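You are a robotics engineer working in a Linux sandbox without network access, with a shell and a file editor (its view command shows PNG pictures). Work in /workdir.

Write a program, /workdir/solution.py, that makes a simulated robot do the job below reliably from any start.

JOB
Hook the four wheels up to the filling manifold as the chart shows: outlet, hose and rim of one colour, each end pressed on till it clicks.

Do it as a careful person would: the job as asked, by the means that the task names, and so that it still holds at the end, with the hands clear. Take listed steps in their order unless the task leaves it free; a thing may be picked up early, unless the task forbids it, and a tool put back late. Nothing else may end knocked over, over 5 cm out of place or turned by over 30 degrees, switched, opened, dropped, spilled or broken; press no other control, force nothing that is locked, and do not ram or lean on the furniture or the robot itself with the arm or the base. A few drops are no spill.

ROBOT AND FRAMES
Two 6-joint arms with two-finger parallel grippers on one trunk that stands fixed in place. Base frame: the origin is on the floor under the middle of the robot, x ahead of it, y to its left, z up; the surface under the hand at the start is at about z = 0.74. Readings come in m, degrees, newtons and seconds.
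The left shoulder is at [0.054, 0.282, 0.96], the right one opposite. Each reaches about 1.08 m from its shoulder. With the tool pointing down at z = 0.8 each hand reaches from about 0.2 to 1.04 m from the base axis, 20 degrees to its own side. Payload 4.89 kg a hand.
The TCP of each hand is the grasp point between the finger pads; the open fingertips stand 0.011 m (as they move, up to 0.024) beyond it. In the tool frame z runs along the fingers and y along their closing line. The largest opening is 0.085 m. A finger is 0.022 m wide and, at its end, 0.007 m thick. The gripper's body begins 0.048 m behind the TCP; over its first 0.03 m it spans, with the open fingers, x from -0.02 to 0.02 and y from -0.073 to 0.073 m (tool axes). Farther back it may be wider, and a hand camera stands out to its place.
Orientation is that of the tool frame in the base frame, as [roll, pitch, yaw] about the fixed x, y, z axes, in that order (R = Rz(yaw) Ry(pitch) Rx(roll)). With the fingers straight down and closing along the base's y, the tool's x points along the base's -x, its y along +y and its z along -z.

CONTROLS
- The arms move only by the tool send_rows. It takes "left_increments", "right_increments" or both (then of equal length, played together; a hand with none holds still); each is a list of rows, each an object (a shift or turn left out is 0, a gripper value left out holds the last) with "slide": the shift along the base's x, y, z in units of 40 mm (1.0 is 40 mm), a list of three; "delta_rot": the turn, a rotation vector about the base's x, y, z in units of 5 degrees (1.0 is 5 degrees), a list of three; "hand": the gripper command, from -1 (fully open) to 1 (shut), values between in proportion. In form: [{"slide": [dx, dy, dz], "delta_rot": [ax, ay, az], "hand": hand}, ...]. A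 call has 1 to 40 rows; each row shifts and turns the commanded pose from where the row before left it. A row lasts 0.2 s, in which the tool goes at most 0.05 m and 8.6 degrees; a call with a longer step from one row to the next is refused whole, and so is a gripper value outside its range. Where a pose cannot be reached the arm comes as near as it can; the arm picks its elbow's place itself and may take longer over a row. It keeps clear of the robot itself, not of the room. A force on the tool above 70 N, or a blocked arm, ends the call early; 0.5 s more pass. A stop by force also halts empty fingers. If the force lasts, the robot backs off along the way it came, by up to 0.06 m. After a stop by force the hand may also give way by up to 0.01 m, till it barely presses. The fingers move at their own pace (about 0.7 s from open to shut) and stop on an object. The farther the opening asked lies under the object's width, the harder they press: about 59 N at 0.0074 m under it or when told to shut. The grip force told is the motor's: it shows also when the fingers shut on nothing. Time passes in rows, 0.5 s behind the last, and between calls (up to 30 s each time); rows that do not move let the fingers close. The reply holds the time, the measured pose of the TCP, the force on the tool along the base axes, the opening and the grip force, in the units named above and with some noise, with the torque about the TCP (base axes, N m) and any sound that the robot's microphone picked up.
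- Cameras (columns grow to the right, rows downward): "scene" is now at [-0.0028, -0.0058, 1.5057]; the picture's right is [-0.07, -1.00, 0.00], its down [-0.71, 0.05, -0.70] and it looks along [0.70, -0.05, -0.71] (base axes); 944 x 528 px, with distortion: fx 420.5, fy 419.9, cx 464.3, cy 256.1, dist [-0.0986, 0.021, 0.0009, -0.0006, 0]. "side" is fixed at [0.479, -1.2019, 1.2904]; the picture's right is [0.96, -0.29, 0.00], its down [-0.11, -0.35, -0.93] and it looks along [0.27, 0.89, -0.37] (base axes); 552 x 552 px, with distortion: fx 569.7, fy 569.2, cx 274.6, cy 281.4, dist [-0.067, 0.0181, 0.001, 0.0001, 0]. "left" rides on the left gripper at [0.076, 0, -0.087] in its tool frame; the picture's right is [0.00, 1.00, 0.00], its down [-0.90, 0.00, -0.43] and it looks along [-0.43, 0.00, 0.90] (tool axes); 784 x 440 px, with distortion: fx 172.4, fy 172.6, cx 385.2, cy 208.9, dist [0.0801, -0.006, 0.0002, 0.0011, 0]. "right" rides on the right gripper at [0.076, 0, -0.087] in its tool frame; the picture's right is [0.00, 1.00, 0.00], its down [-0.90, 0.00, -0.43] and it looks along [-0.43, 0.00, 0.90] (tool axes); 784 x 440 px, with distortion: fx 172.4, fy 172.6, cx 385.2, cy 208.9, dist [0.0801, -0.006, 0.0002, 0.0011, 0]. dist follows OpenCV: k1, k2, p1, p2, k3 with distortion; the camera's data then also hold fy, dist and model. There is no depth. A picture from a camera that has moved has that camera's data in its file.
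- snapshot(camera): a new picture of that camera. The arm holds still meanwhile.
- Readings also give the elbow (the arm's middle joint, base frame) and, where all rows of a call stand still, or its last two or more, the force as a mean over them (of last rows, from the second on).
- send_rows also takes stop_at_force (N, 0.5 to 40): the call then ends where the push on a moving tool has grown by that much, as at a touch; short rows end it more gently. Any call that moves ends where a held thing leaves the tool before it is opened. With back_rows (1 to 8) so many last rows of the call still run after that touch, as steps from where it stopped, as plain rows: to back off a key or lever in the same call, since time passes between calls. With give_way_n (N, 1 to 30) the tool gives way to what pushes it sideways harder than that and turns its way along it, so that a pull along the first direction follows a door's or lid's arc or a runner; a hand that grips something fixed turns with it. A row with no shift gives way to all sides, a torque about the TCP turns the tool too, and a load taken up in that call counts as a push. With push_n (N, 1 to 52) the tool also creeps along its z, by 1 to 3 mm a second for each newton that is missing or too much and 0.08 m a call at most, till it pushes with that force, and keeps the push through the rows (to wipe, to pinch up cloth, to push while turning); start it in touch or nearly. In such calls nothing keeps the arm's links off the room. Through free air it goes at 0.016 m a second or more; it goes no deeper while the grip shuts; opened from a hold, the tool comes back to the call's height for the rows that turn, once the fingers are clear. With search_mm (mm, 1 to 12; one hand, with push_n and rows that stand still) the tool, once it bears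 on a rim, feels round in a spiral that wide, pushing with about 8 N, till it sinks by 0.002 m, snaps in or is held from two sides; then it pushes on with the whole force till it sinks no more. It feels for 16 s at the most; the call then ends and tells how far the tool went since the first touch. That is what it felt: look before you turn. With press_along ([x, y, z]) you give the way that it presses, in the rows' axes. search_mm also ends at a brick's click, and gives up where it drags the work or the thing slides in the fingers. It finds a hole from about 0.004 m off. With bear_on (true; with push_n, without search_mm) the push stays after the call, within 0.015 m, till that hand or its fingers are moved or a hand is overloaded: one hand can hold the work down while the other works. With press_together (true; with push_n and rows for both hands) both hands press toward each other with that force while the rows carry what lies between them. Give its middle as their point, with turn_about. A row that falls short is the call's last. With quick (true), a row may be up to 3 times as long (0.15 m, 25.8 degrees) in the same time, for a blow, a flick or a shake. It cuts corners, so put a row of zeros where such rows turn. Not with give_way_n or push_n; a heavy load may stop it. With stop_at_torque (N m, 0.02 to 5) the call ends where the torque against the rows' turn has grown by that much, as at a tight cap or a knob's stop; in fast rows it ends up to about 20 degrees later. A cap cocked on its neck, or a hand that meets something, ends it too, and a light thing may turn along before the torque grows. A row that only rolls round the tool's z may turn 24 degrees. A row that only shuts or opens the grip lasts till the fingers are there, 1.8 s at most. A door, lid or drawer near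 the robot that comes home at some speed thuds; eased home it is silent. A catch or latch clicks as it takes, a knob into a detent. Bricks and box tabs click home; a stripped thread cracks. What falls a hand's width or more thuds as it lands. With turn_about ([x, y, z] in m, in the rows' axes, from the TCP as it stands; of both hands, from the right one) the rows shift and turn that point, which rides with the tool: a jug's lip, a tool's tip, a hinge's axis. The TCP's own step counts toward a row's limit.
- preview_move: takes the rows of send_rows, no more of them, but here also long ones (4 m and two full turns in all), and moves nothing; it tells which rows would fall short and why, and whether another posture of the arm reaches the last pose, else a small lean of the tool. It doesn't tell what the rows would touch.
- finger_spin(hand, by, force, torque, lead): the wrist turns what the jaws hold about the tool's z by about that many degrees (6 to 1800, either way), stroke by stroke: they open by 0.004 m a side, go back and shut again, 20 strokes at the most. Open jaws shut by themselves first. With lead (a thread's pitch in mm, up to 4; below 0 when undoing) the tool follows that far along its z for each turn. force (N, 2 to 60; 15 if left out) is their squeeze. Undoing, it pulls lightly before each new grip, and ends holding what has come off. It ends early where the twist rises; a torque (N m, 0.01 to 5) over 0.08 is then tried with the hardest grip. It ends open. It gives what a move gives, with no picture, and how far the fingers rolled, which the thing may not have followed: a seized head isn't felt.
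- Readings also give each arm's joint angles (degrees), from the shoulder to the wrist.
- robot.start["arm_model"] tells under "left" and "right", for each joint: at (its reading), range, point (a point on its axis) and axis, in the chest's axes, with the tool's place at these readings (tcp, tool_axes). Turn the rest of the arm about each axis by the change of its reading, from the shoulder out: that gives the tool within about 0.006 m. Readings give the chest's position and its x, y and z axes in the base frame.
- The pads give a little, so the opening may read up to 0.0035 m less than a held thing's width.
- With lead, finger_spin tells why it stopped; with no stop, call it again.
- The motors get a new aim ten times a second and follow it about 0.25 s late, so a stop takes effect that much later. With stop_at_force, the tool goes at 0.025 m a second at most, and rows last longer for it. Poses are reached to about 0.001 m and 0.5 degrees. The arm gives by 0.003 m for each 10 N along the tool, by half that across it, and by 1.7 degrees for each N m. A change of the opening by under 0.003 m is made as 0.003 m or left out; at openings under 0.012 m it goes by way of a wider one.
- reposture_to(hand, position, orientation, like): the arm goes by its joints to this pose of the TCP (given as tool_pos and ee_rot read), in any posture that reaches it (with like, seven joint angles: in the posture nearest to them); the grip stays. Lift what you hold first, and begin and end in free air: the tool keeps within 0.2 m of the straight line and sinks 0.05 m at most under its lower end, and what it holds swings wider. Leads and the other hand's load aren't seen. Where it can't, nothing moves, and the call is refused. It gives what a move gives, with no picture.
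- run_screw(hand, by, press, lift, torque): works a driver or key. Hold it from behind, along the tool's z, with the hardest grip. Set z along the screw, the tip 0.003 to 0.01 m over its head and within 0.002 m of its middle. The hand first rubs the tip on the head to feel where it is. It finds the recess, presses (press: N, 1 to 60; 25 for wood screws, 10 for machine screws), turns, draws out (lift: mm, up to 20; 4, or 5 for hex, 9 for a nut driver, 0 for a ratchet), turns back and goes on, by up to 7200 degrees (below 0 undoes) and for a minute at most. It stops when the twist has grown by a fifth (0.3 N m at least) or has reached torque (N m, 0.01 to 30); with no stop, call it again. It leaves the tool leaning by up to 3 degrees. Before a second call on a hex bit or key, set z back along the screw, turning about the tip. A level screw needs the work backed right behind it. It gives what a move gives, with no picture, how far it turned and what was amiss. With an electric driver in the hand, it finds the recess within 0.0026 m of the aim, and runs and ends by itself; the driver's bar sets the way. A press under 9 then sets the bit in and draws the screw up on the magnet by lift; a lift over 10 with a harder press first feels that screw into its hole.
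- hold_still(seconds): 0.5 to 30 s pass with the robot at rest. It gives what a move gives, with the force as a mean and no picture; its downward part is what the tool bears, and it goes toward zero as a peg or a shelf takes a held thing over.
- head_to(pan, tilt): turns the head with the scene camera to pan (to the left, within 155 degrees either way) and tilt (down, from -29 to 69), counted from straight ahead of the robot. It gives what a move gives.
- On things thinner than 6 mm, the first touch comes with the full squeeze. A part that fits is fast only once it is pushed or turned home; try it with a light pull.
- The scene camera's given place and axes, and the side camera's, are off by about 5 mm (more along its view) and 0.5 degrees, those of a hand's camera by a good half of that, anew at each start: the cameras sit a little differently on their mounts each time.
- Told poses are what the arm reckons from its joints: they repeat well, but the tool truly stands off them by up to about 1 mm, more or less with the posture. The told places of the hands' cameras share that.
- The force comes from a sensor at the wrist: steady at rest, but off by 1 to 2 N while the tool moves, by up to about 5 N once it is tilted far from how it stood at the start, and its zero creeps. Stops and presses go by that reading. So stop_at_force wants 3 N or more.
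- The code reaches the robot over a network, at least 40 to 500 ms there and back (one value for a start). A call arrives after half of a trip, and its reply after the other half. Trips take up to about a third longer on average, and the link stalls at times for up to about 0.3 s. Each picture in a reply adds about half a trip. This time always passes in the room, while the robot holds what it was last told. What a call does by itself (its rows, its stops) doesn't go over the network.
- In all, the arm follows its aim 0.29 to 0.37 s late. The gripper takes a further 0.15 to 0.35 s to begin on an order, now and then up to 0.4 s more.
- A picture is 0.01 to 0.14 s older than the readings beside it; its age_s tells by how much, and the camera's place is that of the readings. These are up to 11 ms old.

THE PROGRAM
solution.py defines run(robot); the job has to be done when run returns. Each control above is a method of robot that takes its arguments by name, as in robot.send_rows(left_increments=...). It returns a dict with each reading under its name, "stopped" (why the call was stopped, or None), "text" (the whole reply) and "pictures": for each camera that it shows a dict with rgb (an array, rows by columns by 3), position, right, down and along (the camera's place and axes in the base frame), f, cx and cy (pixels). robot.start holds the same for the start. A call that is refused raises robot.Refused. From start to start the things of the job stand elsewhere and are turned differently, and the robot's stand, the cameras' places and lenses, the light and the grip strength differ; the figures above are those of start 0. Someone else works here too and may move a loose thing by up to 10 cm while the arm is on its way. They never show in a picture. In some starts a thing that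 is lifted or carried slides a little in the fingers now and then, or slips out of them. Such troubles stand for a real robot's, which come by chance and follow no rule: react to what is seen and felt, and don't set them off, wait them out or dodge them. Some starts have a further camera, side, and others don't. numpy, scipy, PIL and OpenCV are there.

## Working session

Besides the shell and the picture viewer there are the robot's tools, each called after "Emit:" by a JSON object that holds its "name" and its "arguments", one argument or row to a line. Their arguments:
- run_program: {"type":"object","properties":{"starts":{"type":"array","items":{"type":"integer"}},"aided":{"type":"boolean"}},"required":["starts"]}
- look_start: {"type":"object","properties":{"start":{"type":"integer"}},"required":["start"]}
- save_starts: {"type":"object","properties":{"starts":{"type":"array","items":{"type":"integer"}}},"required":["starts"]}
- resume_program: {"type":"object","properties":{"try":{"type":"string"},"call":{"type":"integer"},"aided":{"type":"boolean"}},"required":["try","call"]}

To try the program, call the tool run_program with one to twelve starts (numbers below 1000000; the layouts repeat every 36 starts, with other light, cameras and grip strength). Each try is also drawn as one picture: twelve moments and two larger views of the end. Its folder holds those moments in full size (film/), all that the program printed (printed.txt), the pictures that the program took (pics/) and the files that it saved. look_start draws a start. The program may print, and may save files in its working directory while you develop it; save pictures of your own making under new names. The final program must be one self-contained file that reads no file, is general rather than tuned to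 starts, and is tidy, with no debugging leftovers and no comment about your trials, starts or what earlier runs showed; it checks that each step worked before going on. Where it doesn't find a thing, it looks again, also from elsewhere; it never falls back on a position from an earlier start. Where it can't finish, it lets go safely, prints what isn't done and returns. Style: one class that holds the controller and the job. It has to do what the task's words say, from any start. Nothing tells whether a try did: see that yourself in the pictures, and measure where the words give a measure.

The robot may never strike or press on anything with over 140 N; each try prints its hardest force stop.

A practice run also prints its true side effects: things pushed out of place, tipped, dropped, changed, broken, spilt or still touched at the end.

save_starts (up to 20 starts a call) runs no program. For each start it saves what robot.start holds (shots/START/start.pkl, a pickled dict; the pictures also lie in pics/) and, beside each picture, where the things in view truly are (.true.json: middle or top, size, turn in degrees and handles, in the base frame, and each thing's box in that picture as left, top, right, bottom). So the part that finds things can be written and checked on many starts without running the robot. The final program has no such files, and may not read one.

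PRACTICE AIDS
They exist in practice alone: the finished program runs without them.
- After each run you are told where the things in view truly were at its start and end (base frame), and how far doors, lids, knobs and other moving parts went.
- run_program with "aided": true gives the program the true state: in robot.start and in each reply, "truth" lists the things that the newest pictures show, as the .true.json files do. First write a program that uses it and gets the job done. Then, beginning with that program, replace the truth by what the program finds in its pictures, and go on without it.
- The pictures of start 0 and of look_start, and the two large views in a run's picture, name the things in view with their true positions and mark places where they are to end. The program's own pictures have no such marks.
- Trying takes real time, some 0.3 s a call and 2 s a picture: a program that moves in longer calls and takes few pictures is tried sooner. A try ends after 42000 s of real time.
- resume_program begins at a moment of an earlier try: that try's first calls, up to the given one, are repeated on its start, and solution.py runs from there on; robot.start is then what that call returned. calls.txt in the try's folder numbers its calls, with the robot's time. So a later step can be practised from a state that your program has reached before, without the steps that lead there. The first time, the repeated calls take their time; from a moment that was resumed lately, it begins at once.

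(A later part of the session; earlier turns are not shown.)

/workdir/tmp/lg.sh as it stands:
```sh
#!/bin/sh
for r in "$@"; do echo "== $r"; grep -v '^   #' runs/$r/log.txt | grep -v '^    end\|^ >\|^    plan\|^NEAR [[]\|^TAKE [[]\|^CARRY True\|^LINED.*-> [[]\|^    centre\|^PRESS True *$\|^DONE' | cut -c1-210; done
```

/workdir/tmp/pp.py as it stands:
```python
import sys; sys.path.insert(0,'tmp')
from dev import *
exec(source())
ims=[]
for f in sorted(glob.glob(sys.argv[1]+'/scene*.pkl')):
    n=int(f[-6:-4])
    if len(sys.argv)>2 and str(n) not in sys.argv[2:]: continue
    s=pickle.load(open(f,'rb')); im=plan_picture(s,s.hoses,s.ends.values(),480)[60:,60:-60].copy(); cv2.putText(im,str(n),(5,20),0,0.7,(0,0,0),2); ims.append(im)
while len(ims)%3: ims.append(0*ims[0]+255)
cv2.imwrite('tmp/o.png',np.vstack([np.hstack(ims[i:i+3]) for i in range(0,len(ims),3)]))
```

```bash
cd /workdir && tmp/lg.sh 019_start2 019_start24 019_start30 | sed 's/SURVEY True on/S/; s/{.*//' | cut -c1-170
```

```text
== 019_start2
S  
STEP 1 right yellow plug cost 4.4 | grasp c0.1 slant 45 open 0.036 az -85 at [0.69 0.38 0.75] | seat az 110 c0.0 | hang False land [0.71 0.13]
S yp 
STEP 2 left yellow hose cost 4.9 | grasp c1.7 slant 65 open 0.036 az -5 at [0.78 0.07 0.79] beyond 0.10 | hang False to [0.72 0.11 0.83] az -60
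LAID
S yp 
STEP 3 left yellow chuck cost 0.4 | grasp c0.0 slant 45 open 0.036 az -54 at [0.69 0.17 0.76] | seat az -90 c0.0 | hang False land [ 0.8  -0.03]
S yc yp 
STEP 4 right blue plug cost 6.0 | grasp c3.1 slant 65 open 0.027 az -90 at [ 0.73 -0.07  0.75] | seat az 100 c0.1 | hang True land [0.69 0.12]
S bp yc yp 
STEP 5 right blue chuck cost 0.4 | grasp c0.0 slant 45 open 0.036 az -54 at [0.69 0.14 0.76] | seat az 100 c0.0 | hang False land [ 0.8  -0.08]
S bc bp yc yp 
STEP 6 right green chuck cost 2.7 | grasp c0.6 slant 45 open 0.036 az 104 at [ 0.68 -0.31  0.75] | seat az 110 c0.0 | hang False land [0.65 0.02]
CARRY False
FAILED
S bc bp yc yp 
STEP 7 right red plug cost 5.3 | grasp c0.1 slant 45 open 0.036 az -83 at [0.63 0.25 0.75] | seat az -50 c0.0 | hang True land [ 0.72 -0.35]
S bc bp rp yc yp 
STEP 8 right red chuck cost 2.9 | grasp c1.9 slant 55 open 0.036 az 43 at [ 0.79 -0.38  0.76] | seat az -10 c0.0 | hang False land [0.8  0.02]
S bc bp rc rp yc yp 
STEP 9 right green plug cost 5.5 | grasp c0.1 slant 45 open 0.036 az -79 at [0.62 0.17 0.75] | seat az 90 c0.0 | hang True land [0.68 0.24]
PRESS True 
INCOMPLETE 8 ['green plug', 'green chuck']
INCOMPLETE 14 ['green plug', 'green chuck']
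S bc bp rc rp yc yp 
STEP 10 None
INCOMPLETE 8 ['green plug', 'green chuck']
INCOMPLETE 14 ['green plug', 'green chuck']
S bc bp rc rp yc yp 
STEP 11 None
INCOMPLETE 8 ['green plug', 'green chuck']
INCOMPLETE 14 ['green plug', 'green chuck']
S bc bp rc rp yc yp 
STEP 12 None
INCOMPLETE 8 ['green plug', 'green chuck']
INCOMPLETE 14 ['green plug', 'green chuck']
S bc bp rc rp yc yp 
STEP 13 None
INCOMPLETE 8 ['green plug', 'green chuck']
INCOMPLETE 14 ['green plug', 'green chuck']
S bc bp rc rp yc yp 
STEP 14 None
INCOMPLETE 8 ['green plug', 'green chuck']
INCOMPLETE 14 ['green plug', 'green chuck']
S bc bp rc rp yc yp 
STEP 15 None
real 2168.5484488010406 cpu 183.291489074
== 019_start24
S  
STEP 1 left red hose cost 13.6 | grasp c5.2 slant 90 open 0.027 az -81 at [0.68 0.31 0.74] beyond 0.10 | hang True to [0.67 0.3  0.78] az -90
LAID
INCOMPLETE 8 ['green plug', 'blue plug']
INCOMPLETE 14 ['green plug', 'blue plug']
S  
STEP 2 left yellow plug cost 5.6 | grasp c0.4 slant 45 open 0.036 az -92 at [0.7  0.38 0.75] | seat az -120 c0.0 | hang True land [ 0.67 -0.16]
INCOMPLETE 8 ['blue plug']
INCOMPLETE 14 ['blue plug']
S yp 
STEP 3 left yellow chuck cost 0.4 | grasp c0.0 slant 45 open 0.036 az 72 at [ 0.66 -0.19  0.76] | seat az -100 c0.0 | hang False land [0.8  0.03]
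INCOMPLETE 8 ['blue plug']
INCOMPLETE 14 ['blue plug']
S yc yp 
STEP 4 right blue chuck cost 5.9 | grasp c0.6 slant 45 open 0.036 az 98 at [ 0.73 -0.39  0.75] | seat az 90 c0.0 | hang True land [ 0.71 -0.  ]
S bc yc yp 
STEP 5 left blue plug cost 2.2 | grasp c1.9 slant 55 open 0.036 az 5 at [0.77 0.06 0.77] | seat az 10 c0.0 | hang False land [ 0.91 -0.1 ]
S bc bp yc yp 
STEP 6 right green chuck cost 3.6 | grasp c2.1 slant 45 open 0.036 az 85 at [ 0.65 -0.37  0.75] | seat az 110 c0.0 | hang False land [0.68 0.02]
S bc bp gc yc yp 
STEP 7 left green hose cost 6.5 | grasp c1.4 slant 65 open 0.036 az -78 at [ 0.68 -0.02  0.75] beyond 0.10 | hang False to [0.7  0.01 0.77] az -66
LAID
S bc bp gc yc yp 
STEP 8 left green plug cost 7.5 | grasp c6.4 slant 45 open 0.036 az -70 at [0.66 0.09 0.75] | seat az 0 c0.0 | hang False land [ 0.82 -0.26]
PRESS True 
S bc bp gc gp yc yp 
STEP 9 right green plug RESEAT cost 1.3 az 120
RESEATED True
S bc bp gc gp yc yp 
STEP 10 right red plug cost 6.7 | grasp c0.6 slant 55 open 0.036 az -70 at [0.7  0.14 0.75] | seat az -50 c0.0 | hang True land [ 0.72 -0.3 ]
PRESS True 
S bc bp gc gp rp yc yp 
STEP 11 left red plug RESEAT cost 0.5 az -120
RESEATED True
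S bc bp gc gp rp yc yp 
STEP 12 right red hose cost 6.0 | grasp c0.6 slant 90 open 0.036 az 15 at [ 0.84 -0.15  0.82] beyond 0.14 | hang False to [ 0.72 -0.18  0.77] az 72
CARRY False
RETRACED
LAID
S bc bp gc gp rp yc yp 
STEP 13 left red hose cost 15.4 | grasp c3.5 slant 65 open 0.036 az 129 at [ 0.85 -0.    0.93] beyond 0.34 | hang False to [0.78 0.16 0.9 ] az -78
CARRY False
RETRACED
LAID
S bc bp gc gp rp yc yp 
STEP 14 left red hose cost 15.1 | grasp c3.4 slant 65 open 0.036 az 131 at [ 0.85 -0.    0.93] beyond 0.34 | hang False to [0.77 0.15 0.9 ] az -72
CARRY False
RETRACED
LAID
S bc bp gc gp rp yc yp 
STEP 15 left red hose cost 16.7 | grasp c3.9 slant 65 open 0.036 az 130 at [ 0.85 -0.    0.93] beyond 0.34 | hang False to [0.78 0.16 0.9 ] az -78
CARRY False
RETRACED
LAID
S bc bp gc gp rp yc yp 
STEP 16 left red hose cost 13.0 | grasp c4.6 slant 90 open 0.036 az 45 at [ 0.88 -0.11  0.82] beyond 0.18 | hang False to [ 0.73 -0.14  0.78] az 72
TAKE None 0.036
LAID
S bc bp gc gp rp yc yp 
STEP 17 right red hose cost 16.3 | grasp c3.1 slant 65 open 0.036 az 125 at [0.85 0.   0.93] beyond 0.34 | hang False to [0.77 0.15 0.9 ] az -72
CARRY False
RETRACED
LAID
S bc bp gc gp rp yc yp 
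STEP 18 left red hose cost 12.6 | grasp c3.0 slant 90 open 0.027 az 69 at [ 0.89 -0.07  0.91] beyond 0.26 | hang False to [0.75 0.22 0.84] az -72
CARRY False
RETRACED
LAID
S bc bp gc gp rp yc yp 
real 3887.534192085266 cpu 225.414932827
== 019_start30
S  
STEP 1 right green hose cost 5.7 | grasp c0.4 slant 90 open 0.036 az -140 at [0.75 0.03 0.78] beyond 0.10 | hang False to [0.67 0.18 0.77] az -90
LAID
S  
STEP 2 left blue plug cost 4.1 | grasp c3.0 slant 65 open 0.027 az -84 at [ 0.72 -0.07  0.75] | seat az -90 c0.3 | hang False land [ 0.74 -0.24]
S bp 
STEP 3 right blue chuck cost 0.5 | grasp c0.0 slant 45 open 0.036 az 65 at [ 0.74 -0.24  0.76] | seat az 90 c0.0 | hang False land [ 0.8  -0.03]
S bc bp 
STEP 4 left yellow chuck cost 2.1 | grasp c0.5 slant 45 open 0.036 az 97 at [0.74 0.1  0.75] | seat az -100 c0.0 | hang False land [ 0.72 -0.06]
S bc bp yc 
STEP 5 right green chuck cost 2.2 | grasp c1.1 slant 45 open 0.036 az 94 at [ 0.68 -0.22  0.75] | seat az 110 c0.0 | hang False land [0.68 0.08]
S bc bp gc yc 
STEP 6 left green plug cost 1.1 | grasp c0.1 slant 45 open 0.036 az -61 at [0.68 0.09 0.75] | seat az 0 c0.0 | hang False land [ 0.83 -0.27]
S bc bp gc gp yc 
STEP 7 left red plug cost 3.5 | grasp c0.1 slant 45 open 0.036 az -90 at [0.68 0.25 0.75] | seat az -110 c0.0 | hang False land [ 0.65 -0.15]
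S bc bp gc gp rp yc 
STEP 8 left red chuck cost 2.5 | grasp c2.0 slant 45 open 0.036 az 94 at [ 0.64 -0.19  0.75] | seat az -90 c0.0 | hang False land [0.8  0.07]
S bc bp gc gp rc rp yc 
STEP 9 left yellow hose cost 12.9 | grasp c3.0 slant 90 open 0.036 az -50 at [0.84 0.14 0.77] beyond 0.22 | hang False to [0.83 0.05 0.91] az 36
TAKE None 0.036
LAID
S bc bp gc gp rc rp yc 
STEP 10 left yellow hose cost 6.5 | grasp c2.3 slant 65 open 0.036 az -56 at [0.84 0.14 0.77] beyond 0.06 | hang False to [0.73 0.2  0.79] az -36
TAKE None 0.0365
LAID
S bc bp gc gp rc rp yc 
STEP 11 None
S bc bp gc gp rc rp yc 
STEP 12 None
S bc bp gc gp rc rp yc 
STEP 13 None
S bc bp gc gp rc rp yc 
STEP 14 None
S bc bp gc gp rc rp yc 
STEP 15 None
S bc bp gc gp rc rp yc 
STEP 16 None
real 1781.917555809021 cpu 140.031855896
```

```bash
cd /workdir && awk '/^STEP 9 /,/^INCOMPLETE/' runs/019_start2/log.txt | grep -v 'snap left\|snap right' | cut -c1-200 | head -50; python tmp/pp.py runs/019_start2 6 7 9
```

```text
STEP 9 right green plug cost 5.5 | grasp c0.1 slant 45 open 0.036 az -79 at [0.62 0.17 0.75] | seat az 90 c0.0 | hang True land [0.68 0.24]
 > put_on
 > take
   #319 r t935 37  [0.6283, 0.1599, 1.1] F [-0.2, 1.5, 0.7] w 0.036  
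   #320 r t940 20  [0.6271, 0.1598, 0.8203] F [-0.2, 1.4, 0.7] w 0.036  
   #321 r t942 2 {'stop_at_force': 6} [0.6261, 0.1587, 0.7881] F [-0.6, 1.5, 0.8] w 0.036  
NEAR [0.6235 0.1688 0.7492] [-0.19  0.98 -0.  ] m0.08 [-1.5  0.6  0. ]
   #323 r t945 7 {'stop_at_force': 7} [0.6254, 0.1599, 0.7662] F [-0.5, 1.2, 0.6] w 0.036  
   #324 r t946 1  [0.6254, 0.1599, 0.7663] F [-0.7, 1.0, 0.9] w 0.0179  
TAKE [-0.0056  0.      0.0186] [ 0.71 -0.    0.71] m0.00 0.0179
 > carry
   #325 r t977 31 {'stop_at_force': 7} [0.6736, -0.3175, 1.2302] F [0.1, 0.1, -0.5] w 0.0179  
   #326 r t986 40  [0.7292, 0.0452, 1.1296] F [-0.4, 0.9, 0.1] w 0.0179  
   #327 r t989 11  [0.782, -0.0792, 1.0225] F [-0.1, 0.9, 0.0] w 0.0179  
CARRY True
 > line_up
   #328 r t992 13  [0.8013, -0.1433, 0.9045] F [-0.9, 2.1, 0.4] w 0.0179  
LINED [-0.0056  0.      0.0186] [ 0.71 -0.    0.71] m0.00 -> [-0.0056  0.      0.0186] [ 0.71 -0.    0.71] m0.00 socket [ 0.8009 -0.1255  0.808 ]
    centre [ 0.8013 -0.1261  0.8889] ([0.801, -0.126, 0.888], 8)
 > press_on
   #330 r t994 3  [0.8009, -0.1419, 0.8826] F [-0.4, 1.2, 0.5] w 0.0179  
   #331 r t996 2 {'stop_at_force': 5} [0.8009, -0.143, 0.8557] F [-0.6, 1.5, 0.3] w 0.0179  
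   #332 r t997 3  [0.8009, -0.143, 0.8559] F [-0.8, 1.7, 0.7] w 0.0179  
   #333 r t999 10 {'stop_at_force': 8} [0.8012, -0.1432, 0.8527] F [-1.0, 1.2, 1.8] w 0.0179 stopped in row 6 (right hand): the force on the tool changed 
   #334 r t1015 5 {'push_n': 10, 'search_mm': 6, 'press_along': [-0.0, -0.0, -1.0]} [0.8048, -0.1524, 0.8389] F [-0.4, 1.0, 1.8] w 0.0179 stopped in row 5 (right hand): it sank and bears again, or i [
   #335 r t1016 4  [0.8057, -0.1523, 0.8388] F [-0.8, 1.3, 0.8] w 0.0179  
   #336 r t1018 4  [0.8058, -0.1525, 0.8386] F [-1.8, 0.8, 6.5] w 0.0179  
   #337 r t1020 4  [0.8058, -0.1526, 0.8385] F [0.3, 1.6, 12.6] w 0.0179  
   #338 r t1021 4  [0.806, -0.1526, 0.8384] F [-4.9, -0.6, 18.7] w 0.0179  
   #339 r t1023 4  [0.8055, -0.1528, 0.8383] F [-2.7, 1.8, 24.8] w 0.0179  
   #340 r t1024 4  [0.806, -0.1544, 0.8363] F [-0.3, -1.6, 24.5] w 0.0179  
   #341 r t1026 4  [0.8059, -0.1546, 0.8361] F [-1.7, 0.3, 30.5] w 0.0179  
   #342 r t1028 4  [0.8059, -0.1548, 0.836] F [-3.2, 0.3, 36.9] w 0.0179  
   #343 r t1029 4  [0.8058, -0.1563, 0.8334] F [-1.2, -2.2, 36.8] w 0.0179  
   #344 r t1031 7  [0.8043, -0.1563, 0.8344] F [2.4, -2.9, 2.1] w 0.0179  
   #345 r t1033 4  [0.8041, -0.1565, 0.8344] F [-0.6, -1.2, 1.1] w 0.0179  
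PRESS True {('green', 'plug'): 90}
 > leave
   #346 r t1034 1  [0.8038, -0.1552, 0.8343] F [-0.2, 1.6, 0.6] w 0.0316  ['heard: thud']
   #347 r t1040 6 {'stop_at_force': 8} [0.8037, -0.225, 0.9147] F [-0.3, 1.2, 0.7] w 0.0316  ['heard: thud']
DONE
 > withdraw
   #348 r t1048 7 {'stop_at_force': 5} [0.8035, -0.2252, 1.0994] F [0.0, 1.2, -0.1] w 0.0316  
   #349 r t1054 26  [0.6816, -0.2208, 1.0999] F [0.4, -0.5, 0.1] w 0.0316  
 > survey
   #350 l t1058 16  [0.5586, 0.2636, 1.1002] F [0.5, 0.0, -1.0] w 0.0852  
   #350 r t1058 16  [0.5586, -0.2632, 1.0992] F [-0.1, -0.4, 0.4] w 0.0852  
   #353 l t1061 6  [0.6739, 0.1595, 1.0991] F [0.1, -0.3, -1.0] w 0.0852  
   #353 r t1061 6  [0.6741, -0.1599, 1.1005] F [-0.3, -0.5, 0.0] w 0.0852  
   #356 l t1064 7  [0.7809, 0.2369, 1.1011] F [-0.4, -0.3, 0.2] w 0.0852  
```

View /workdir/tmp/o.png

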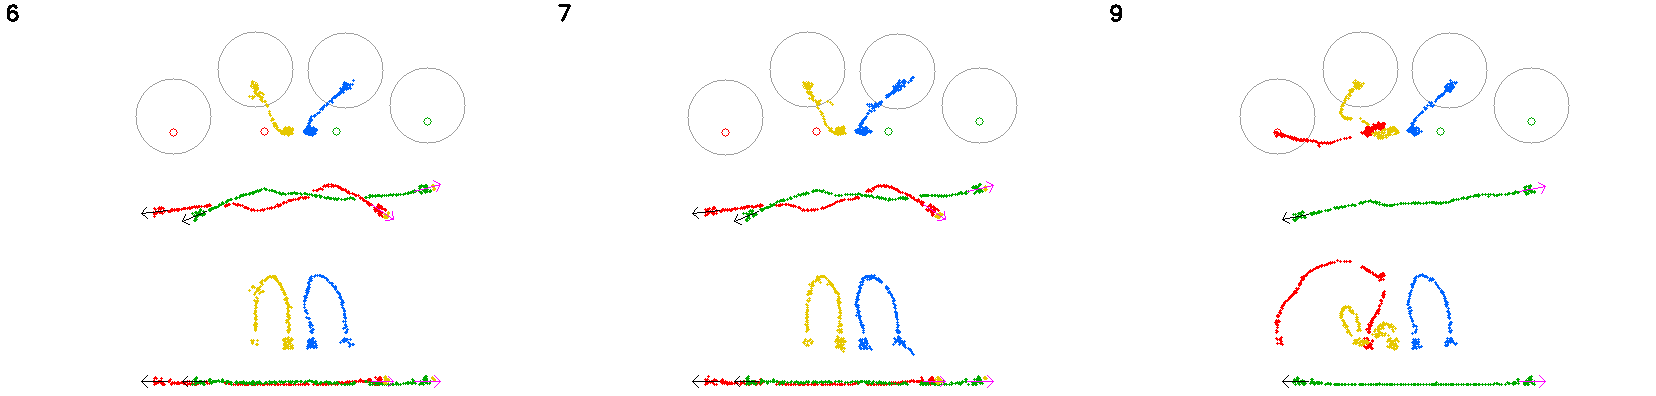

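```bash
cd /workdir && cat tmp/press.py; python tmp/press.py runs/019_* 2>&1 | cut -c1-190 | head -80
```

```text
import re,sys
for f in sys.argv[1:]:
    L=open(f+'/log.txt').read().split('\n'); step=''
    for i,l in enumerate(L):
        if l.startswith('STEP'): step=' '.join(l.split()[2:5])
        if l.startswith(' > press_on'):
            out=[]; j=i+1; p0=None
            while not L[j].startswith('PRESS') and j<len(L)-1:
                m=re.search(r'\[([-\d.]+), ([-\d.]+), ([-\d.]+)\] F \[([-\d.]+), ([-\d.]+), ([-\d.]+)\]',L[j]); 
                if m and j>i+1:
                    v=list(map(float,m.groups())); p0=p0 or v
                    out.append('%s%.1f:%.0f%s'%('S' if 'search_mm' in L[j] else '',(v[2]-p0[2])*1000,v[5]-p0[5],'!' if 'snap' in L[j] else '')); last=v
                j+=1
            print(f[-8:],step,L[j][6:],'xy %.1f %.1f |'%((last[0]-p0[0])*1000,(last[1]-p0[1])*1000) if p0 else '',' '.join(out))
_start12 left blue plug True  xy -1.1 -0.6 | 0.0:0 0.0:0 -12.0:-5 -12.0:3 -13.1:7 -13.8:11 -15.1:17 -15.9:21 -19.6:20! -19.7:26 -19.4:-5 -19.5:3
_start12 right blue chuck True  xy 0.3 0.2 | 0.0:0 0.1:-0 -6.9:7 -7.6:12 -8.4:15 -8.9:20 -13.3:16! -13.6:22 -13.7:27 -13.4:4 -13.4:0
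_start12 left yellow plug True  xy -0.7 -0.3 | 0.0:0 0.0:-0 -6.4:-1 -6.5:4 -6.8:9 -10.8:7 -11.1:13 -12.0:16 -12.6:22 -12.7:27 -16.1:26 -17.7:29! -17.5:-0 -17.4:0
_start12 left yellow chuck True  xy -0.4 0.1 | 0.0:0 0.0:0 -7.2:1 -7.3:5 -7.7:10 -8.3:13 -9.2:17 -11.9:18 -13.7:20! -13.7:26 -13.6:3 -13.6:1
_start12 left red plug True  xy -1.0 -2.5 | 0.0:0 0.0:0 -2.5:1 S-12.3:1 -11.2:-2 -11.3:5 -11.7:11 -12.3:16 -13.4:19 -16.8:18! -17.3:24 -17.3:30 -17.1:-1 -17.1:1
_start12 left red chuck True  xy -4.4 -2.1 | 0.0:0 0.1:0 -6.2:0 -6.3:8 -6.5:14 -6.7:18 -8.1:22 -8.2:30 -12.0:25! -10.7:-6 -11.6:0 -12.6:-2 -12.7:-0
_start12 right green chuck True  xy -1.4 0.6 | 0.0:0 0.1:-0 -5.7:-1 -5.8:7 -6.6:12 -7.7:17 -8.4:22 -9.2:26 -13.0:23! -12.7:-6 -13.1:2
_start12 left green plug True  xy -0.8 -0.5 | 0.0:0 0.0:0 -8.9:-1 -8.9:5 -9.0:10 -12.6:9 -12.8:13 -13.7:17 -13.9:21 -15.5:24 -15.7:27 -15.7:33 -15.9:38 -20.1:37! -19.5:7 -19.4:1 -19.3:-0
_start17 left blue plug True  xy 0.9 0.3 | 0.0:0 0.2:-0 -7.5:-0 -7.5:4 -7.6:10 -11.6:9 -11.8:14 -12.6:19 -12.7:24 -14.4:27 -14.5:34 -14.7:39 -18.7:37! -18.4:1 -18.3:-1 -18.3:-0 -18.1:3 -18.1
_start17 right blue chuck True  xy -0.8 -0.3 | 0.0:0 0.0:0 -7.4:1 -7.5:6 -8.1:11 -8.8:14 -9.7:18 -13.7:16! -13.7:22 -13.7:27 -13.6:2 -13.5:1
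_start17 left yellow plug True  xy 0.9 -0.3 | 0.0:0 0.2:0 -7.0:0 -7.0:4 -9.5:7 -10.9:10 -11.8:15 -12.4:20 -14.7:20 -17.3:22! -17.3:27 -17.1:-0 -17.1:1
_start17 left yellow chuck True  xy -3.2 2.7 | 0.0:0 0.1:0 -4.2:0 S-6.3:-1 -5.6:0 -5.6:6 -6.1:11 -6.6:14 -7.1:20 -7.2:24 -8.1:27 -13.2:25! -13.0:-0 -13.0:-0 -13.0:2
_start17 right green chuck True  xy -1.7 -0.3 | 0.0:0 0.1:0 -5.8:-1 -5.9:6 -6.2:13 -6.5:18 -7.5:22 -8.6:27 -8.7:33 -12.8:30! -12.7:-3 -12.7:-0
_start17 left green plug True  xy 0.9 0.7 | 0.0:0 0.2:0 -8.2:1 -8.2:6 -8.5:11 -9.2:14 -13.0:13 -13.1:18 -13.6:22 -13.8:26 -15.2:29 -15.4:35 -15.7:40 -19.7:38! -19.2:5 -19.1:1 -19.0:3
_start17 left red chuck True  xy -3.8 -2.1 | 0.0:0 0.1:-0 -5.5:1 S-7.5:6 -7.3:6 -7.4:13 -8.5:18 -9.2:23 -13.5:21! -13.6:27 -13.4:-2 -13.4:-4 -13.5:2
_start17 left red plug True  xy 0.6 0.1 | 0.0:0 -0.1:-0 -11.8:1 -11.9:5 -12.3:10 -13.1:14 -14.5:18 -17.4:17! -18.3:22 -18.4:27 -18.2:2 -17.9:-0
9_start2 right yellow plug True  xy -0.9 0.7 | 0.0:0 0.1:-0 -8.0:-1 -7.9:6 -8.5:11 -12.0:9 -12.5:14 -13.4:19 -13.9:24 -14.8:28 -14.9:34 -19.2:31! -18.9:0 -18.6:-0
9_start2 left yellow chuck True  xy 0.7 0.6 | 0.0:0 0.1:-0 -7.2:0 -7.3:5 -7.8:9 -8.0:14 -8.4:19 -9.5:23 -10.3:26 -10.4:31 -14.8:29! -14.6:4 -14.6:-0 -14.6:0
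9_start2 right blue plug True  xy -2.1 1.8 | 0.0:0 0.0:-0 -9.5:-0 -9.5:6 -12.3:6 -13.3:11 -13.8:16 -15.3:21 -18.3:21! -19.0:-10 -19.0:0
9_start2 right blue chuck True  xy -3.8 2.2 | 0.0:0 0.0:0 -5.1:1 S-7.7:7 -7.1:7 -7.1:13 -7.2:19 -8.5:23 -9.2:27 -9.3:32 -13.5:30! -13.3:0 -13.3:-0
9_start2 right red plug True  xy -0.9 0.9 | 0.0:0 0.3:-0 -12.8:0 -12.9:5 -13.3:10 -13.8:13 -15.0:17 -17.6:17 -19.1:19! -19.1:23 -19.1:29 -18.9:4 -18.9:2
9_start2 right red chuck True  xy -1.6 0.4 | 0.0:0 0.1:-1 -5.4:-0 -5.5:3 -5.8:6 -6.2:11 -7.6:14 -7.7:17 -8.8:21 -11.5:21 -13.6:23! -13.8:29 -13.5:5 -13.5:3
9_start2 right green plug True {('green', 'plug'): 90} xy 3.2 -13.5 | 0.0:0 0.2:0 -3.0:2 S-16.8:2 -16.9:0 -17.1:6 -17.2:12 -17.3:18 -17.4:24 -19.4:24 -19.6:30 -19.7:37 -22.3:36 -21.3:2 -21.3
_start24 left yellow plug True  xy 0.9 0.4 | 0.0:0 0.0:-0 -11.9:-0 -11.9:5 -12.4:11 -13.3:15 -14.0:19 -18.4:18! -18.4:25 -18.2:-0 -18.2:-0 -18.2:-0
_start24 left yellow chuck True  xy -0.3 -0.6 | 0.0:0 0.1:-0 -6.0:1 -6.1:6 -6.3:12 -7.3:15 -8.3:19 -8.4:25 -12.8:22! -12.4:-1 -12.4:0
_start24 right blue chuck True  xy -8.3 -2.8 | 0.0:0 0.0:-0 -5.5:1 S-8.6:9 -8.2:7 -8.4:14 -8.5:18 -8.7:23 -12.0:22 -13.6:24! -13.7:30 -13.4:5 -13.3:0 -13.3:0
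_start24 left blue plug True  xy 0.3 -0.5 | 0.0:0 -0.1:0 -9.5:-1 -9.6:2 -9.7:7 -12.9:7 -13.2:12 -14.1:15 -14.2:19 -16.0:22 -16.1:27 -16.2:32 -20.1:32! -19.8:4 -19.8:1 -19.7:1
_start24 right green chuck True  xy -1.3 -1.5 | 0.0:0 0.0:0 -6.0:1 -6.1:7 -6.8:12 -7.3:17 -8.0:20 -9.1:25 -9.2:31 -13.4:29! -13.1:-3 -13.1:-0
_start24 left green plug True {('green', 'plug'): 0} xy 1.2 -0.3 | 0.0:0 0.0:-0 -8.1:0 -8.0:5 -8.2:10 -11.6:10 -12.3:13 -12.5:17 -13.3:22 -13.4:27 -13.4:33 -13.6:37 -13.8:42 -13.8:44 -14.2:4
_start24 right red plug True {('red', 'plug'): -50} xy -1.0 1.3 | 0.0:0 0.2:-0 -8.9:1 -8.9:6 -9.4:10 -13.4:8 -13.5:12 -14.4:17 -14.5:22 -15.7:25 -15.9:30 -18.2:31 -21.3:32 -23.9:31 -23.6:5 -
_start26 left yellow plug True  xy 1.2 -0.5 | 0.0:0 0.0:0 -8.4:0 -8.5:4 -8.7:9 -11.6:10 -12.1:14 -12.3:18 -13.7:20 -13.8:26 -17.8:24! -17.8:0 -17.8:0 -17.8:1
_start26 left yellow chuck True  xy 0.0 -1.1 | 0.0:0 0.0:-0 -2.7:1 S-6.8:1 -6.5:0 -6.6:5 -6.7:10 -7.3:15 -8.0:18 -9.1:22 -9.2:27 -12.7:26! -12.4:6 -12.2:1 -12.1:0
_start26 right blue chuck True  xy -9.6 6.1 | 0.0:0 0.0:0 -5.0:-1 S-9.1:8 -8.7:6 -8.7:10 -8.8:16 -9.6:20 -10.2:25 -10.3:31 -14.6:27! -14.3:2 -14.3:1
_start26 right blue plug True  xy -1.8 -0.7 | 0.0:0 0.0:-0 -8.8:-1 -8.9:4 -9.7:9 -13.6:6 -14.2:12 -15.1:15 -16.1:19 -16.3:24 -20.0:22! -20.1:-1 -20.1:1
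_start26 left red plug True  xy 1.1 -2.4 | 0.0:0 0.2:-0 -8.2:-1 -8.1:6 -8.3:10 -12.0:9 -12.5:15 -13.3:20 -14.2:23 -18.0:21! -18.1:27 -17.8:-0 -17.7:0
_start26 right red chuck True  xy 0.8 -0.4 | 0.0:0 0.1:-0 -5.1:1 S-8.3:2 -7.7:0 -7.8:4 -7.9:9 -8.0:14 -8.2:18 -9.3:21 -9.4:26 -12.4:26 -14.5:28! -14.2:6 -14.0:3 -14.0:-2
_start26 right green chuck True  xy -4.1 -1.1 | 0.0:0 0.1:-0 -4.2:0 S-6.1:-1 -5.7:0 -5.7:7 -5.8:14 -6.8:18 -8.4:22 -8.5:27 -12.1:27! -11.5:-6 -11.8:2
_start26 left green plug True  xy 0.2 -0.4 | 0.0:0 0.1:-0 -10.2:-2 -10.3:3 -11.7:7 -12.3:10 -13.0:13 -13.5:17 -14.1:20 -17.5:19! -18.7:22 -18.8:27 -18.6:5 -18.6:4 -18.5:-2
_start30 left blue plug True  xy 0.7 0.8 | 0.0:0 0.1:0 -8.7:0 -8.7:3 -8.8:10 -12.6:9 -13.1:13 -14.0:19 -14.7:24 -15.7:28 -15.7:34 -16.0:39 -19.8:38! -19.6:0 -19.5:1
_start30 right blue chuck True  xy -0.2 -0.1 | 0.0:0 0.1:0 -6.7:1 -6.7:6 -7.2:10 -7.5:14 -7.8:19 -9.1:22 -9.2:28 -9.5:33 -13.9:29! -13.6:3 -13.7:-1 -13.7:-0
_start30 left yellow chuck True  xy -2.6 0.5 | 0.0:0 0.1:-0 -5.6:0 S-6.4:-1 -6.2:-3 -6.3:3 -6.4:8 -6.5:14 -6.9:18 -8.5:22 -8.7:26 -8.7:32 -13.1:30! -13.0:0 -13.0:1 -13.0:-0
_start30 right green chuck True  xy -10.7 4.1 | 0.0:0 0.0:-0 -5.5:2 S-6.7:9 -6.5:9 -6.5:14 -6.6:20 -8.0:25 -9.0:29 -9.1:36 -13.1:34! -11.6:-5 -12.3:-1 -12.8:2
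_start30 left green plug True  xy 4.2 0.5 | 0.0:0 0.1:-0 -2.3:1 S-11.6:1 -10.9:1 -11.0:5 -11.1:10 -11.6:14 -12.5:17 -13.7:21 -17.0:19! -17.5:23 -17.6:28 -17.3:6 -17.1:2
_start30 left red plug True  xy 2.4 0.8 | 0.0:0 0.0:-0 -7.8:1 -7.8:7 -8.4:11 -11.8:10 -12.5:16 -13.0:20 -14.0:24 -14.1:29 -18.2:27! -18.0:0 -18.0:-0 -17.8:-3
_start30 left red chuck True  xy -5.3 -0.1 | 0.0:0 0.2:0 -5.7:0 S-8.9:8 -8.4:8 -9.0:13 -9.0:21 -12.5:19! -13.0:23 -13.1:30 -12.9:-0 -12.9:-0
9_start7 right yellow plug True  xy -0.5 0.7 | 0.0:0 0.0:0 -7.3:1 -7.3:7 -7.6:12 -11.6:9 -11.8:14 -12.5:19 -13.1:25 -13.2:30 -14.6:33 -18.5:32! -18.3:-0 -18.2:0 -18.4:0
9_start7 left yellow chuck True  xy -1.9 -2.9 | 0.0:0 0.1:0 -7.5:6 -8.2:10 -9.1:14 -9.8:19 -10.3:22 -10.5:29 -10.8:32 -11.5:37 -12.0:40 -12.8:45 -14.7:47! -14.9:3 -15.2:1 -15.3:0
9_start7 right blue plug True  xy -1.3 0.7 | 0.0:0 0.2:-0 -10.4:-4 -10.3:4 -12.0:6 -12.7:10 -13.6:14 -14.4:20 -17.4:19! -19.0:22 -19.0:29 -18.8:-0 -18.7:0
9_start7 right blue chuck True  xy -4.6 2.4 | 0.0:0 0.2:0 -5.1:1 S-7.2:8 -6.8:9 -6.9:13 -7.3:16 -7.8:20 -8.7:24 -12.8:22! -12.8:28 -12.6:3 -12.5:3 -12.5:-3
9_start7 right green chuck True  xy -6.6 6.7 | 0.0:0 0.0:-0 -3.9:2 S-5.7:1 -5.2:1 -5.2:8 -5.3:15 -5.7:20 -7.0:24 -7.1:30 -12.0:26! -10.2:-6 -11.5:-2 -11.7:0 -11.7:2 -11.7:0
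9_start7 left green plug True  xy -1.7 0.1 | 0.0:0 0.1:0 -6.8:-0 -6.8:5 -7.4:9 -11.2:8 -11.4:12 -12.3:15 -12.5:20 -13.9:23 -14.0:28 -14.2:32 -18.1:31! -17.9:5 -17.7:2 -17.7:0
9_start7 left red chuck True  xy -0.4 0.5 | 0.0:0 0.2:-0 -7.2:1 -7.2:7 -7.7:12 -8.7:17 -11.2:16 -11.5:23 -13.6:24! -13.3:-3 -13.3:2 -13.3:-1
9_start7 left red plug True  xy -0.5 -0.4 | 0.0:0 -0.1:0 -7.7:1 -7.8:6 -8.2:11 -11.6:10 -12.4:14 -12.6:18 -13.1:22 -14.4:25 -14.6:30 -18.8:29! -18.3:4 -18.2:0
9_start9 left blue plug True  xy -0.7 1.2 | 0.0:0 0.1:0 -7.1:-2 -6.4:6 -7.3:9 -11.1:7 -12.2:12 -12.8:17 -13.3:22 -14.7:26 -14.8:31 -18.7:29! -18.2:-6 -18.2:3 -18.1:3
9_start9 right blue chuck True  xy -0.7 -0.2 | 0.0:0 0.1:0 -6.2:1 -6.3:6 -7.0:10 -7.3:14 -8.6:18 -9.6:22 -9.7:27 -13.4:24! -13.2:3 -13.2:0 -13.2:0
9_start9 left yellow plug True  xy 0.1 2.3 | 0.0:0 -0.1:-0 -6.3:-0 -6.4:5 -7.4:8 -11.5:7 -12.0:11 -12.5:17 -13.0:21 -13.7:26 -18.1:24! -17.9:-4 -17.9:1 -17.9:2
9_start9 left yellow chuck True  xy -12.3 -1.6 | 0.0:0 0.2:0 -5.2:1 S-7.5:9 -7.1:8 -7.2:12 -7.3:18 -7.5:23 -9.2:26 -9.3:31 -9.4:36 -9.6:41 -13.8:39! -13.1:4 -13.1:1
9_start9 right green chuck True  xy -4.5 1.2 | 0.0:0 0.2:-0 -4.1:1 S-7.3:1 -7.3:1 -7.3:7 -7.4:14 -7.9:18 -11.0:16! -12.3:21 -12.4:28 -12.1:-2 -12.1:-2 -12.1:0
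9_start9 left green plug True  xy -1.4 1.7 | 0.0:0 0.1:-0 -4.0:1 S-7.5:1 -7.4:0 -7.4:6 -7.6:11 -11.0:10 -11.5:14 -12.1:18 -12.3:21 -15.4:21 -17.8:23! -17.9:28 -17.6:5 -17.5:1 -17.4:0
9_start9 left red chuck True  xy -5.9 5.7 | 0.0:0 0.1:0 -4.7:-0 S-6.6:4 -6.3:4 -6.3:11 -6.5:18 -7.7:22 -8.8:28 -8.9:34 -13.2:31! -12.2:-6 -12.7:1
9_start9 left red plug True  xy 0.2 1.4 | 0.0:0 0.2:0 -7.0:2 -7.0:7 -7.8:10 -11.4:8 -12.0:13 -12.5:17 -12.9:22 -14.3:25 -14.5:31 -18.3:30! -18.2:2 -18.1:0
```

```bash
cd /workdir && python tmp/pp.py runs/019_start24 10 11 12 && cp tmp/o.png tmp/a.png && python tmp/pp.py runs/019_start30 4 5 9 && python -c "
import cv2,numpy as np
cv2.imwrite('tmp/o.png',np.vstack([cv2.imread('tmp/a.png'),cv2.imread('tmp/o.png')]))"; awk '/^STEP 4 /,/^STEP 6/' runs/019_start30/log.txt | grep -v '^   #' | cut -c1-200; awk '/^STEP 10 /,/^DONE/' runs/019_start24/log.txt | grep -v 'snap left\|snap right' | cut -c1-200 | head -24
```

```text
STEP 4 left yellow chuck cost 2.1 | grasp c0.5 slant 45 open 0.036 az 97 at [0.74 0.1  0.75] | seat az -100 c0.0 | hang False land [ 0.72 -0.06]
 > put_on
 > take
NEAR [0.7376 0.0983 0.7492] [ 0.1  -0.99 -0.  ] m0.10 [1.3 0.2 0. ]
TAKE [-0.0052  0.      0.0182] [0.71 0.   0.71] m0.00 0.018
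 > carry
CARRY True
 > line_up
LINED [-0.0052  0.      0.0182] [0.71 0.   0.71] m0.00 -> [-0.0052  0.      0.0182] [0.71 0.   0.71] m0.00 socket [0.8937 0.0874 0.818 ]
    centre [0.8665 0.0917 0.8942] ([0.867, 0.092, 0.893], 1)
 > press_on
PRESS True 
 > leave
DONE
 > withdraw
 > survey
SURVEY True on bc bp yc {'green hose': 1}
    end red plug [0.6831 0.2472 0.7492] [-0.02  1.   -0.  ] m0.18 centre [0.683 0.254 0.749] ([0.683, 0.255, 0.749], 90)
    end red chuck [ 0.6392 -0.2335  0.7492] [-0.09 -1.   -0.  ] m0.22 centre [ 0.639 -0.235  0.749] ([0.64, -0.234, 0.749], 90)
    end green plug [0.6623 0.2632 0.7492] [-0.02  1.   -0.  ] m0.19 centre [0.662 0.27  0.749] ([0.663, 0.271, 0.749], 90)
    end green chuck [ 0.6839 -0.2175  0.7492] [ 0.06 -1.   -0.  ] m0.24 centre [ 0.684 -0.218  0.749] ([0.685, -0.218, 0.749], 90)
    end yellow plug [0.8201 0.1697 0.7564] [-0.5   0.76 -0.41] m0.26 centre [0.817 0.175 0.754] ([0.818, 0.176, 0.754], 68)
    plan 0.1s yellow plug None
    plan 0.1s yellow shift None
    plan 0.7s green chuck right green chuck cost 2.2 | grasp c1.1 slant 45 open 0.036 az 94 at [ 0.68 -0.22  0.75] | seat az 110 c0.0 | hang False land [0.68 0.08]
    plan 2.1s green plug left green plug cost 19.6 | grasp c13.6 slant 55 open 0.027 az -89 at [0.66 0.26 0.75] | seat az 50 c0.0 | hang True land [0.68 0.29]
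    plan 1.1s red chuck left red chuck cost 5.8 | grasp c1.6 slant 45 open 0.036 az 85 at [ 0.64 -0.23  0.75] | seat az -110 c0.0 | hang True land [ 0.7  -0.09]
    plan 1.1s red plug left red plug cost 20.3 | grasp c16.9 slant 45 open 0.036 az -89 at [0.68 0.25 0.75] | seat az -110 c0.0 | hang False land [ 0.65 -0.15]
STEP 5 right green chuck cost 2.2 | grasp c1.1 slant 45 open 0.036 az 94 at [ 0.68 -0.22  0.75] | seat az 110 c0.0 | hang False land [0.68 0.08]
 > put_on
 > take
NEAR [ 0.6855 -0.2174  0.7492] [ 0.06 -1.   -0.  ] m0.14 [1.6 0.  0. ]
TAKE [-0.005   0.      0.0183] [0.71 0.   0.71] m0.00 0.018
 > carry
CARRY True
 > line_up
LINED [-0.005   0.      0.0183] [0.71 0.   0.71] m0.00 -> [-0.0058  0.      0.0175] [0.71 0.   0.71] m0.00 socket [ 0.8401 -0.2696  0.818 ]
    centre [ 0.8617 -0.2609  0.8948] ([0.862, -0.261, 0.894], 0)
 > press_on
PRESS True 
 > leave
DONE
 > withdraw
 > survey
SURVEY True on bc bp gc yc {'green hose': 1}
    end red plug [0.6828 0.2469 0.7492] [-0.01  1.   -0.  ] m0.17 centre [0.683 0.253 0.749] ([0.683, 0.254, 0.749], 90)
    end red chuck [ 0.6392 -0.2337  0.7492] [-0.08 -1.   -0.  ] m0.22 centre [ 0.639 -0.235  0.749] ([0.64, -0.234, 0.749], 90)
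    end green plug [0.6801 0.0864 0.7522] [-0.41  0.86 -0.3 ] m0.19 centre [0.677 0.092 0.75 ] ([0.678, 0.093, 0.752], 74)
    end yellow plug [0.82   0.17   0.7564] [-0.52  0.77 -0.37] m0.24 centre [0.817 0.175 0.754] ([0.818, 0.176, 0.754], 68)
    plan 0.7s green plug left green plug cost 1.1 | grasp c0.1 slant 45 open 0.036 az -61 at [0.68 0.09 0.75] | seat az 0 c0.0 | hang False land [ 0.83 -0.27]
    plan 0.1s yellow plug None
STEP 6 left green plug cost 1.1 | grasp c0.1 slant 45 open 0.036 az -61 at [0.68 0.09 0.75] | seat az 0 c0.0 | hang False land [ 0.83 -0.27]
STEP 10 right red plug cost 6.7 | grasp c0.6 slant 55 open 0.036 az -70 at [0.7  0.14 0.75] | seat az -50 c0.0 | hang True land [ 0.72 -0.3 ]
 > put_on
 > take
   #384 r t1155 32  [0.6999, 0.1381, 1.1] F [0.3, 0.2, 1.4] w 0.036  
   #385 r t1160 20  [0.7, 0.1364, 0.8221] F [0.8, 0.1, 1.2] w 0.036  
   #386 r t1162 2 {'stop_at_force': 6} [0.6996, 0.1362, 0.7892] F [0.6, 0.2, 1.4] w 0.036  
NEAR [0.6981 0.1435 0.7492] [-0.34  0.94 -0.  ] m0.08 [ 0.8  0.6 -0. ]
   #388 r t1165 7 {'stop_at_force': 7} [0.7006, 0.137, 0.7675] F [0.8, 0.6, 1.6] w 0.036  
   #389 r t1167 1  [0.7005, 0.137, 0.7675] F [0.4, 0.7, 1.7] w 0.018  
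TAKE [-0.0048  0.      0.019 ] [ 0.82 -0.    0.57] m0.00 0.018
 > carry
   #390 r t1193 24 {'stop_at_force': 7} [0.7411, -0.1765, 1.2304] F [-0.6, 0.1, -1.2] w 0.018  
   #391 r t1200 32  [0.7772, 0.0261, 1.0229] F [-1.3, -0.6, -0.4] w 0.018  
CARRY True
 > line_up
   #392 r t1204 13  [0.7878, 0.0896, 0.9019] F [-0.4, -0.7, -0.3] w 0.018  
LINED [-0.0048  0.      0.019 ] [ 0.82 -0.    0.57] m0.00 -> [-0.0048  0.      0.019 ] [ 0.82 -0.    0.57] m0.00 socket [0.7992 0.076  0.808 ]
    centre [0.7995 0.0756 0.8884] ([0.803, 0.071, 0.889], 1)
 > press_on
   #394 r t1206 3  [0.7877, 0.0892, 0.8802] F [-0.1, -0.8, -0.8] w 0.018  
   #395 r t1208 2 {'stop_at_force': 5} [0.7873, 0.0902, 0.8545] F [-0.5, -0.4, -1.0] w 0.018  
   #396 r t1210 3  [0.7873, 0.0902, 0.8547] F [-0.7, -0.3, -1.1] w 0.018  
   #397 r t1213 10 {'stop_at_force': 8} [0.7871, 0.0913, 0.8456] F [0.3, -0.3, 0.0] w 0.018 stopped in row 9 (right hand): the force on the tool changed 
   #398 r t1214 4  [0.7871, 0.0913, 0.8456] F [-2.9, 1.2, 5.0] w 0.018  
```

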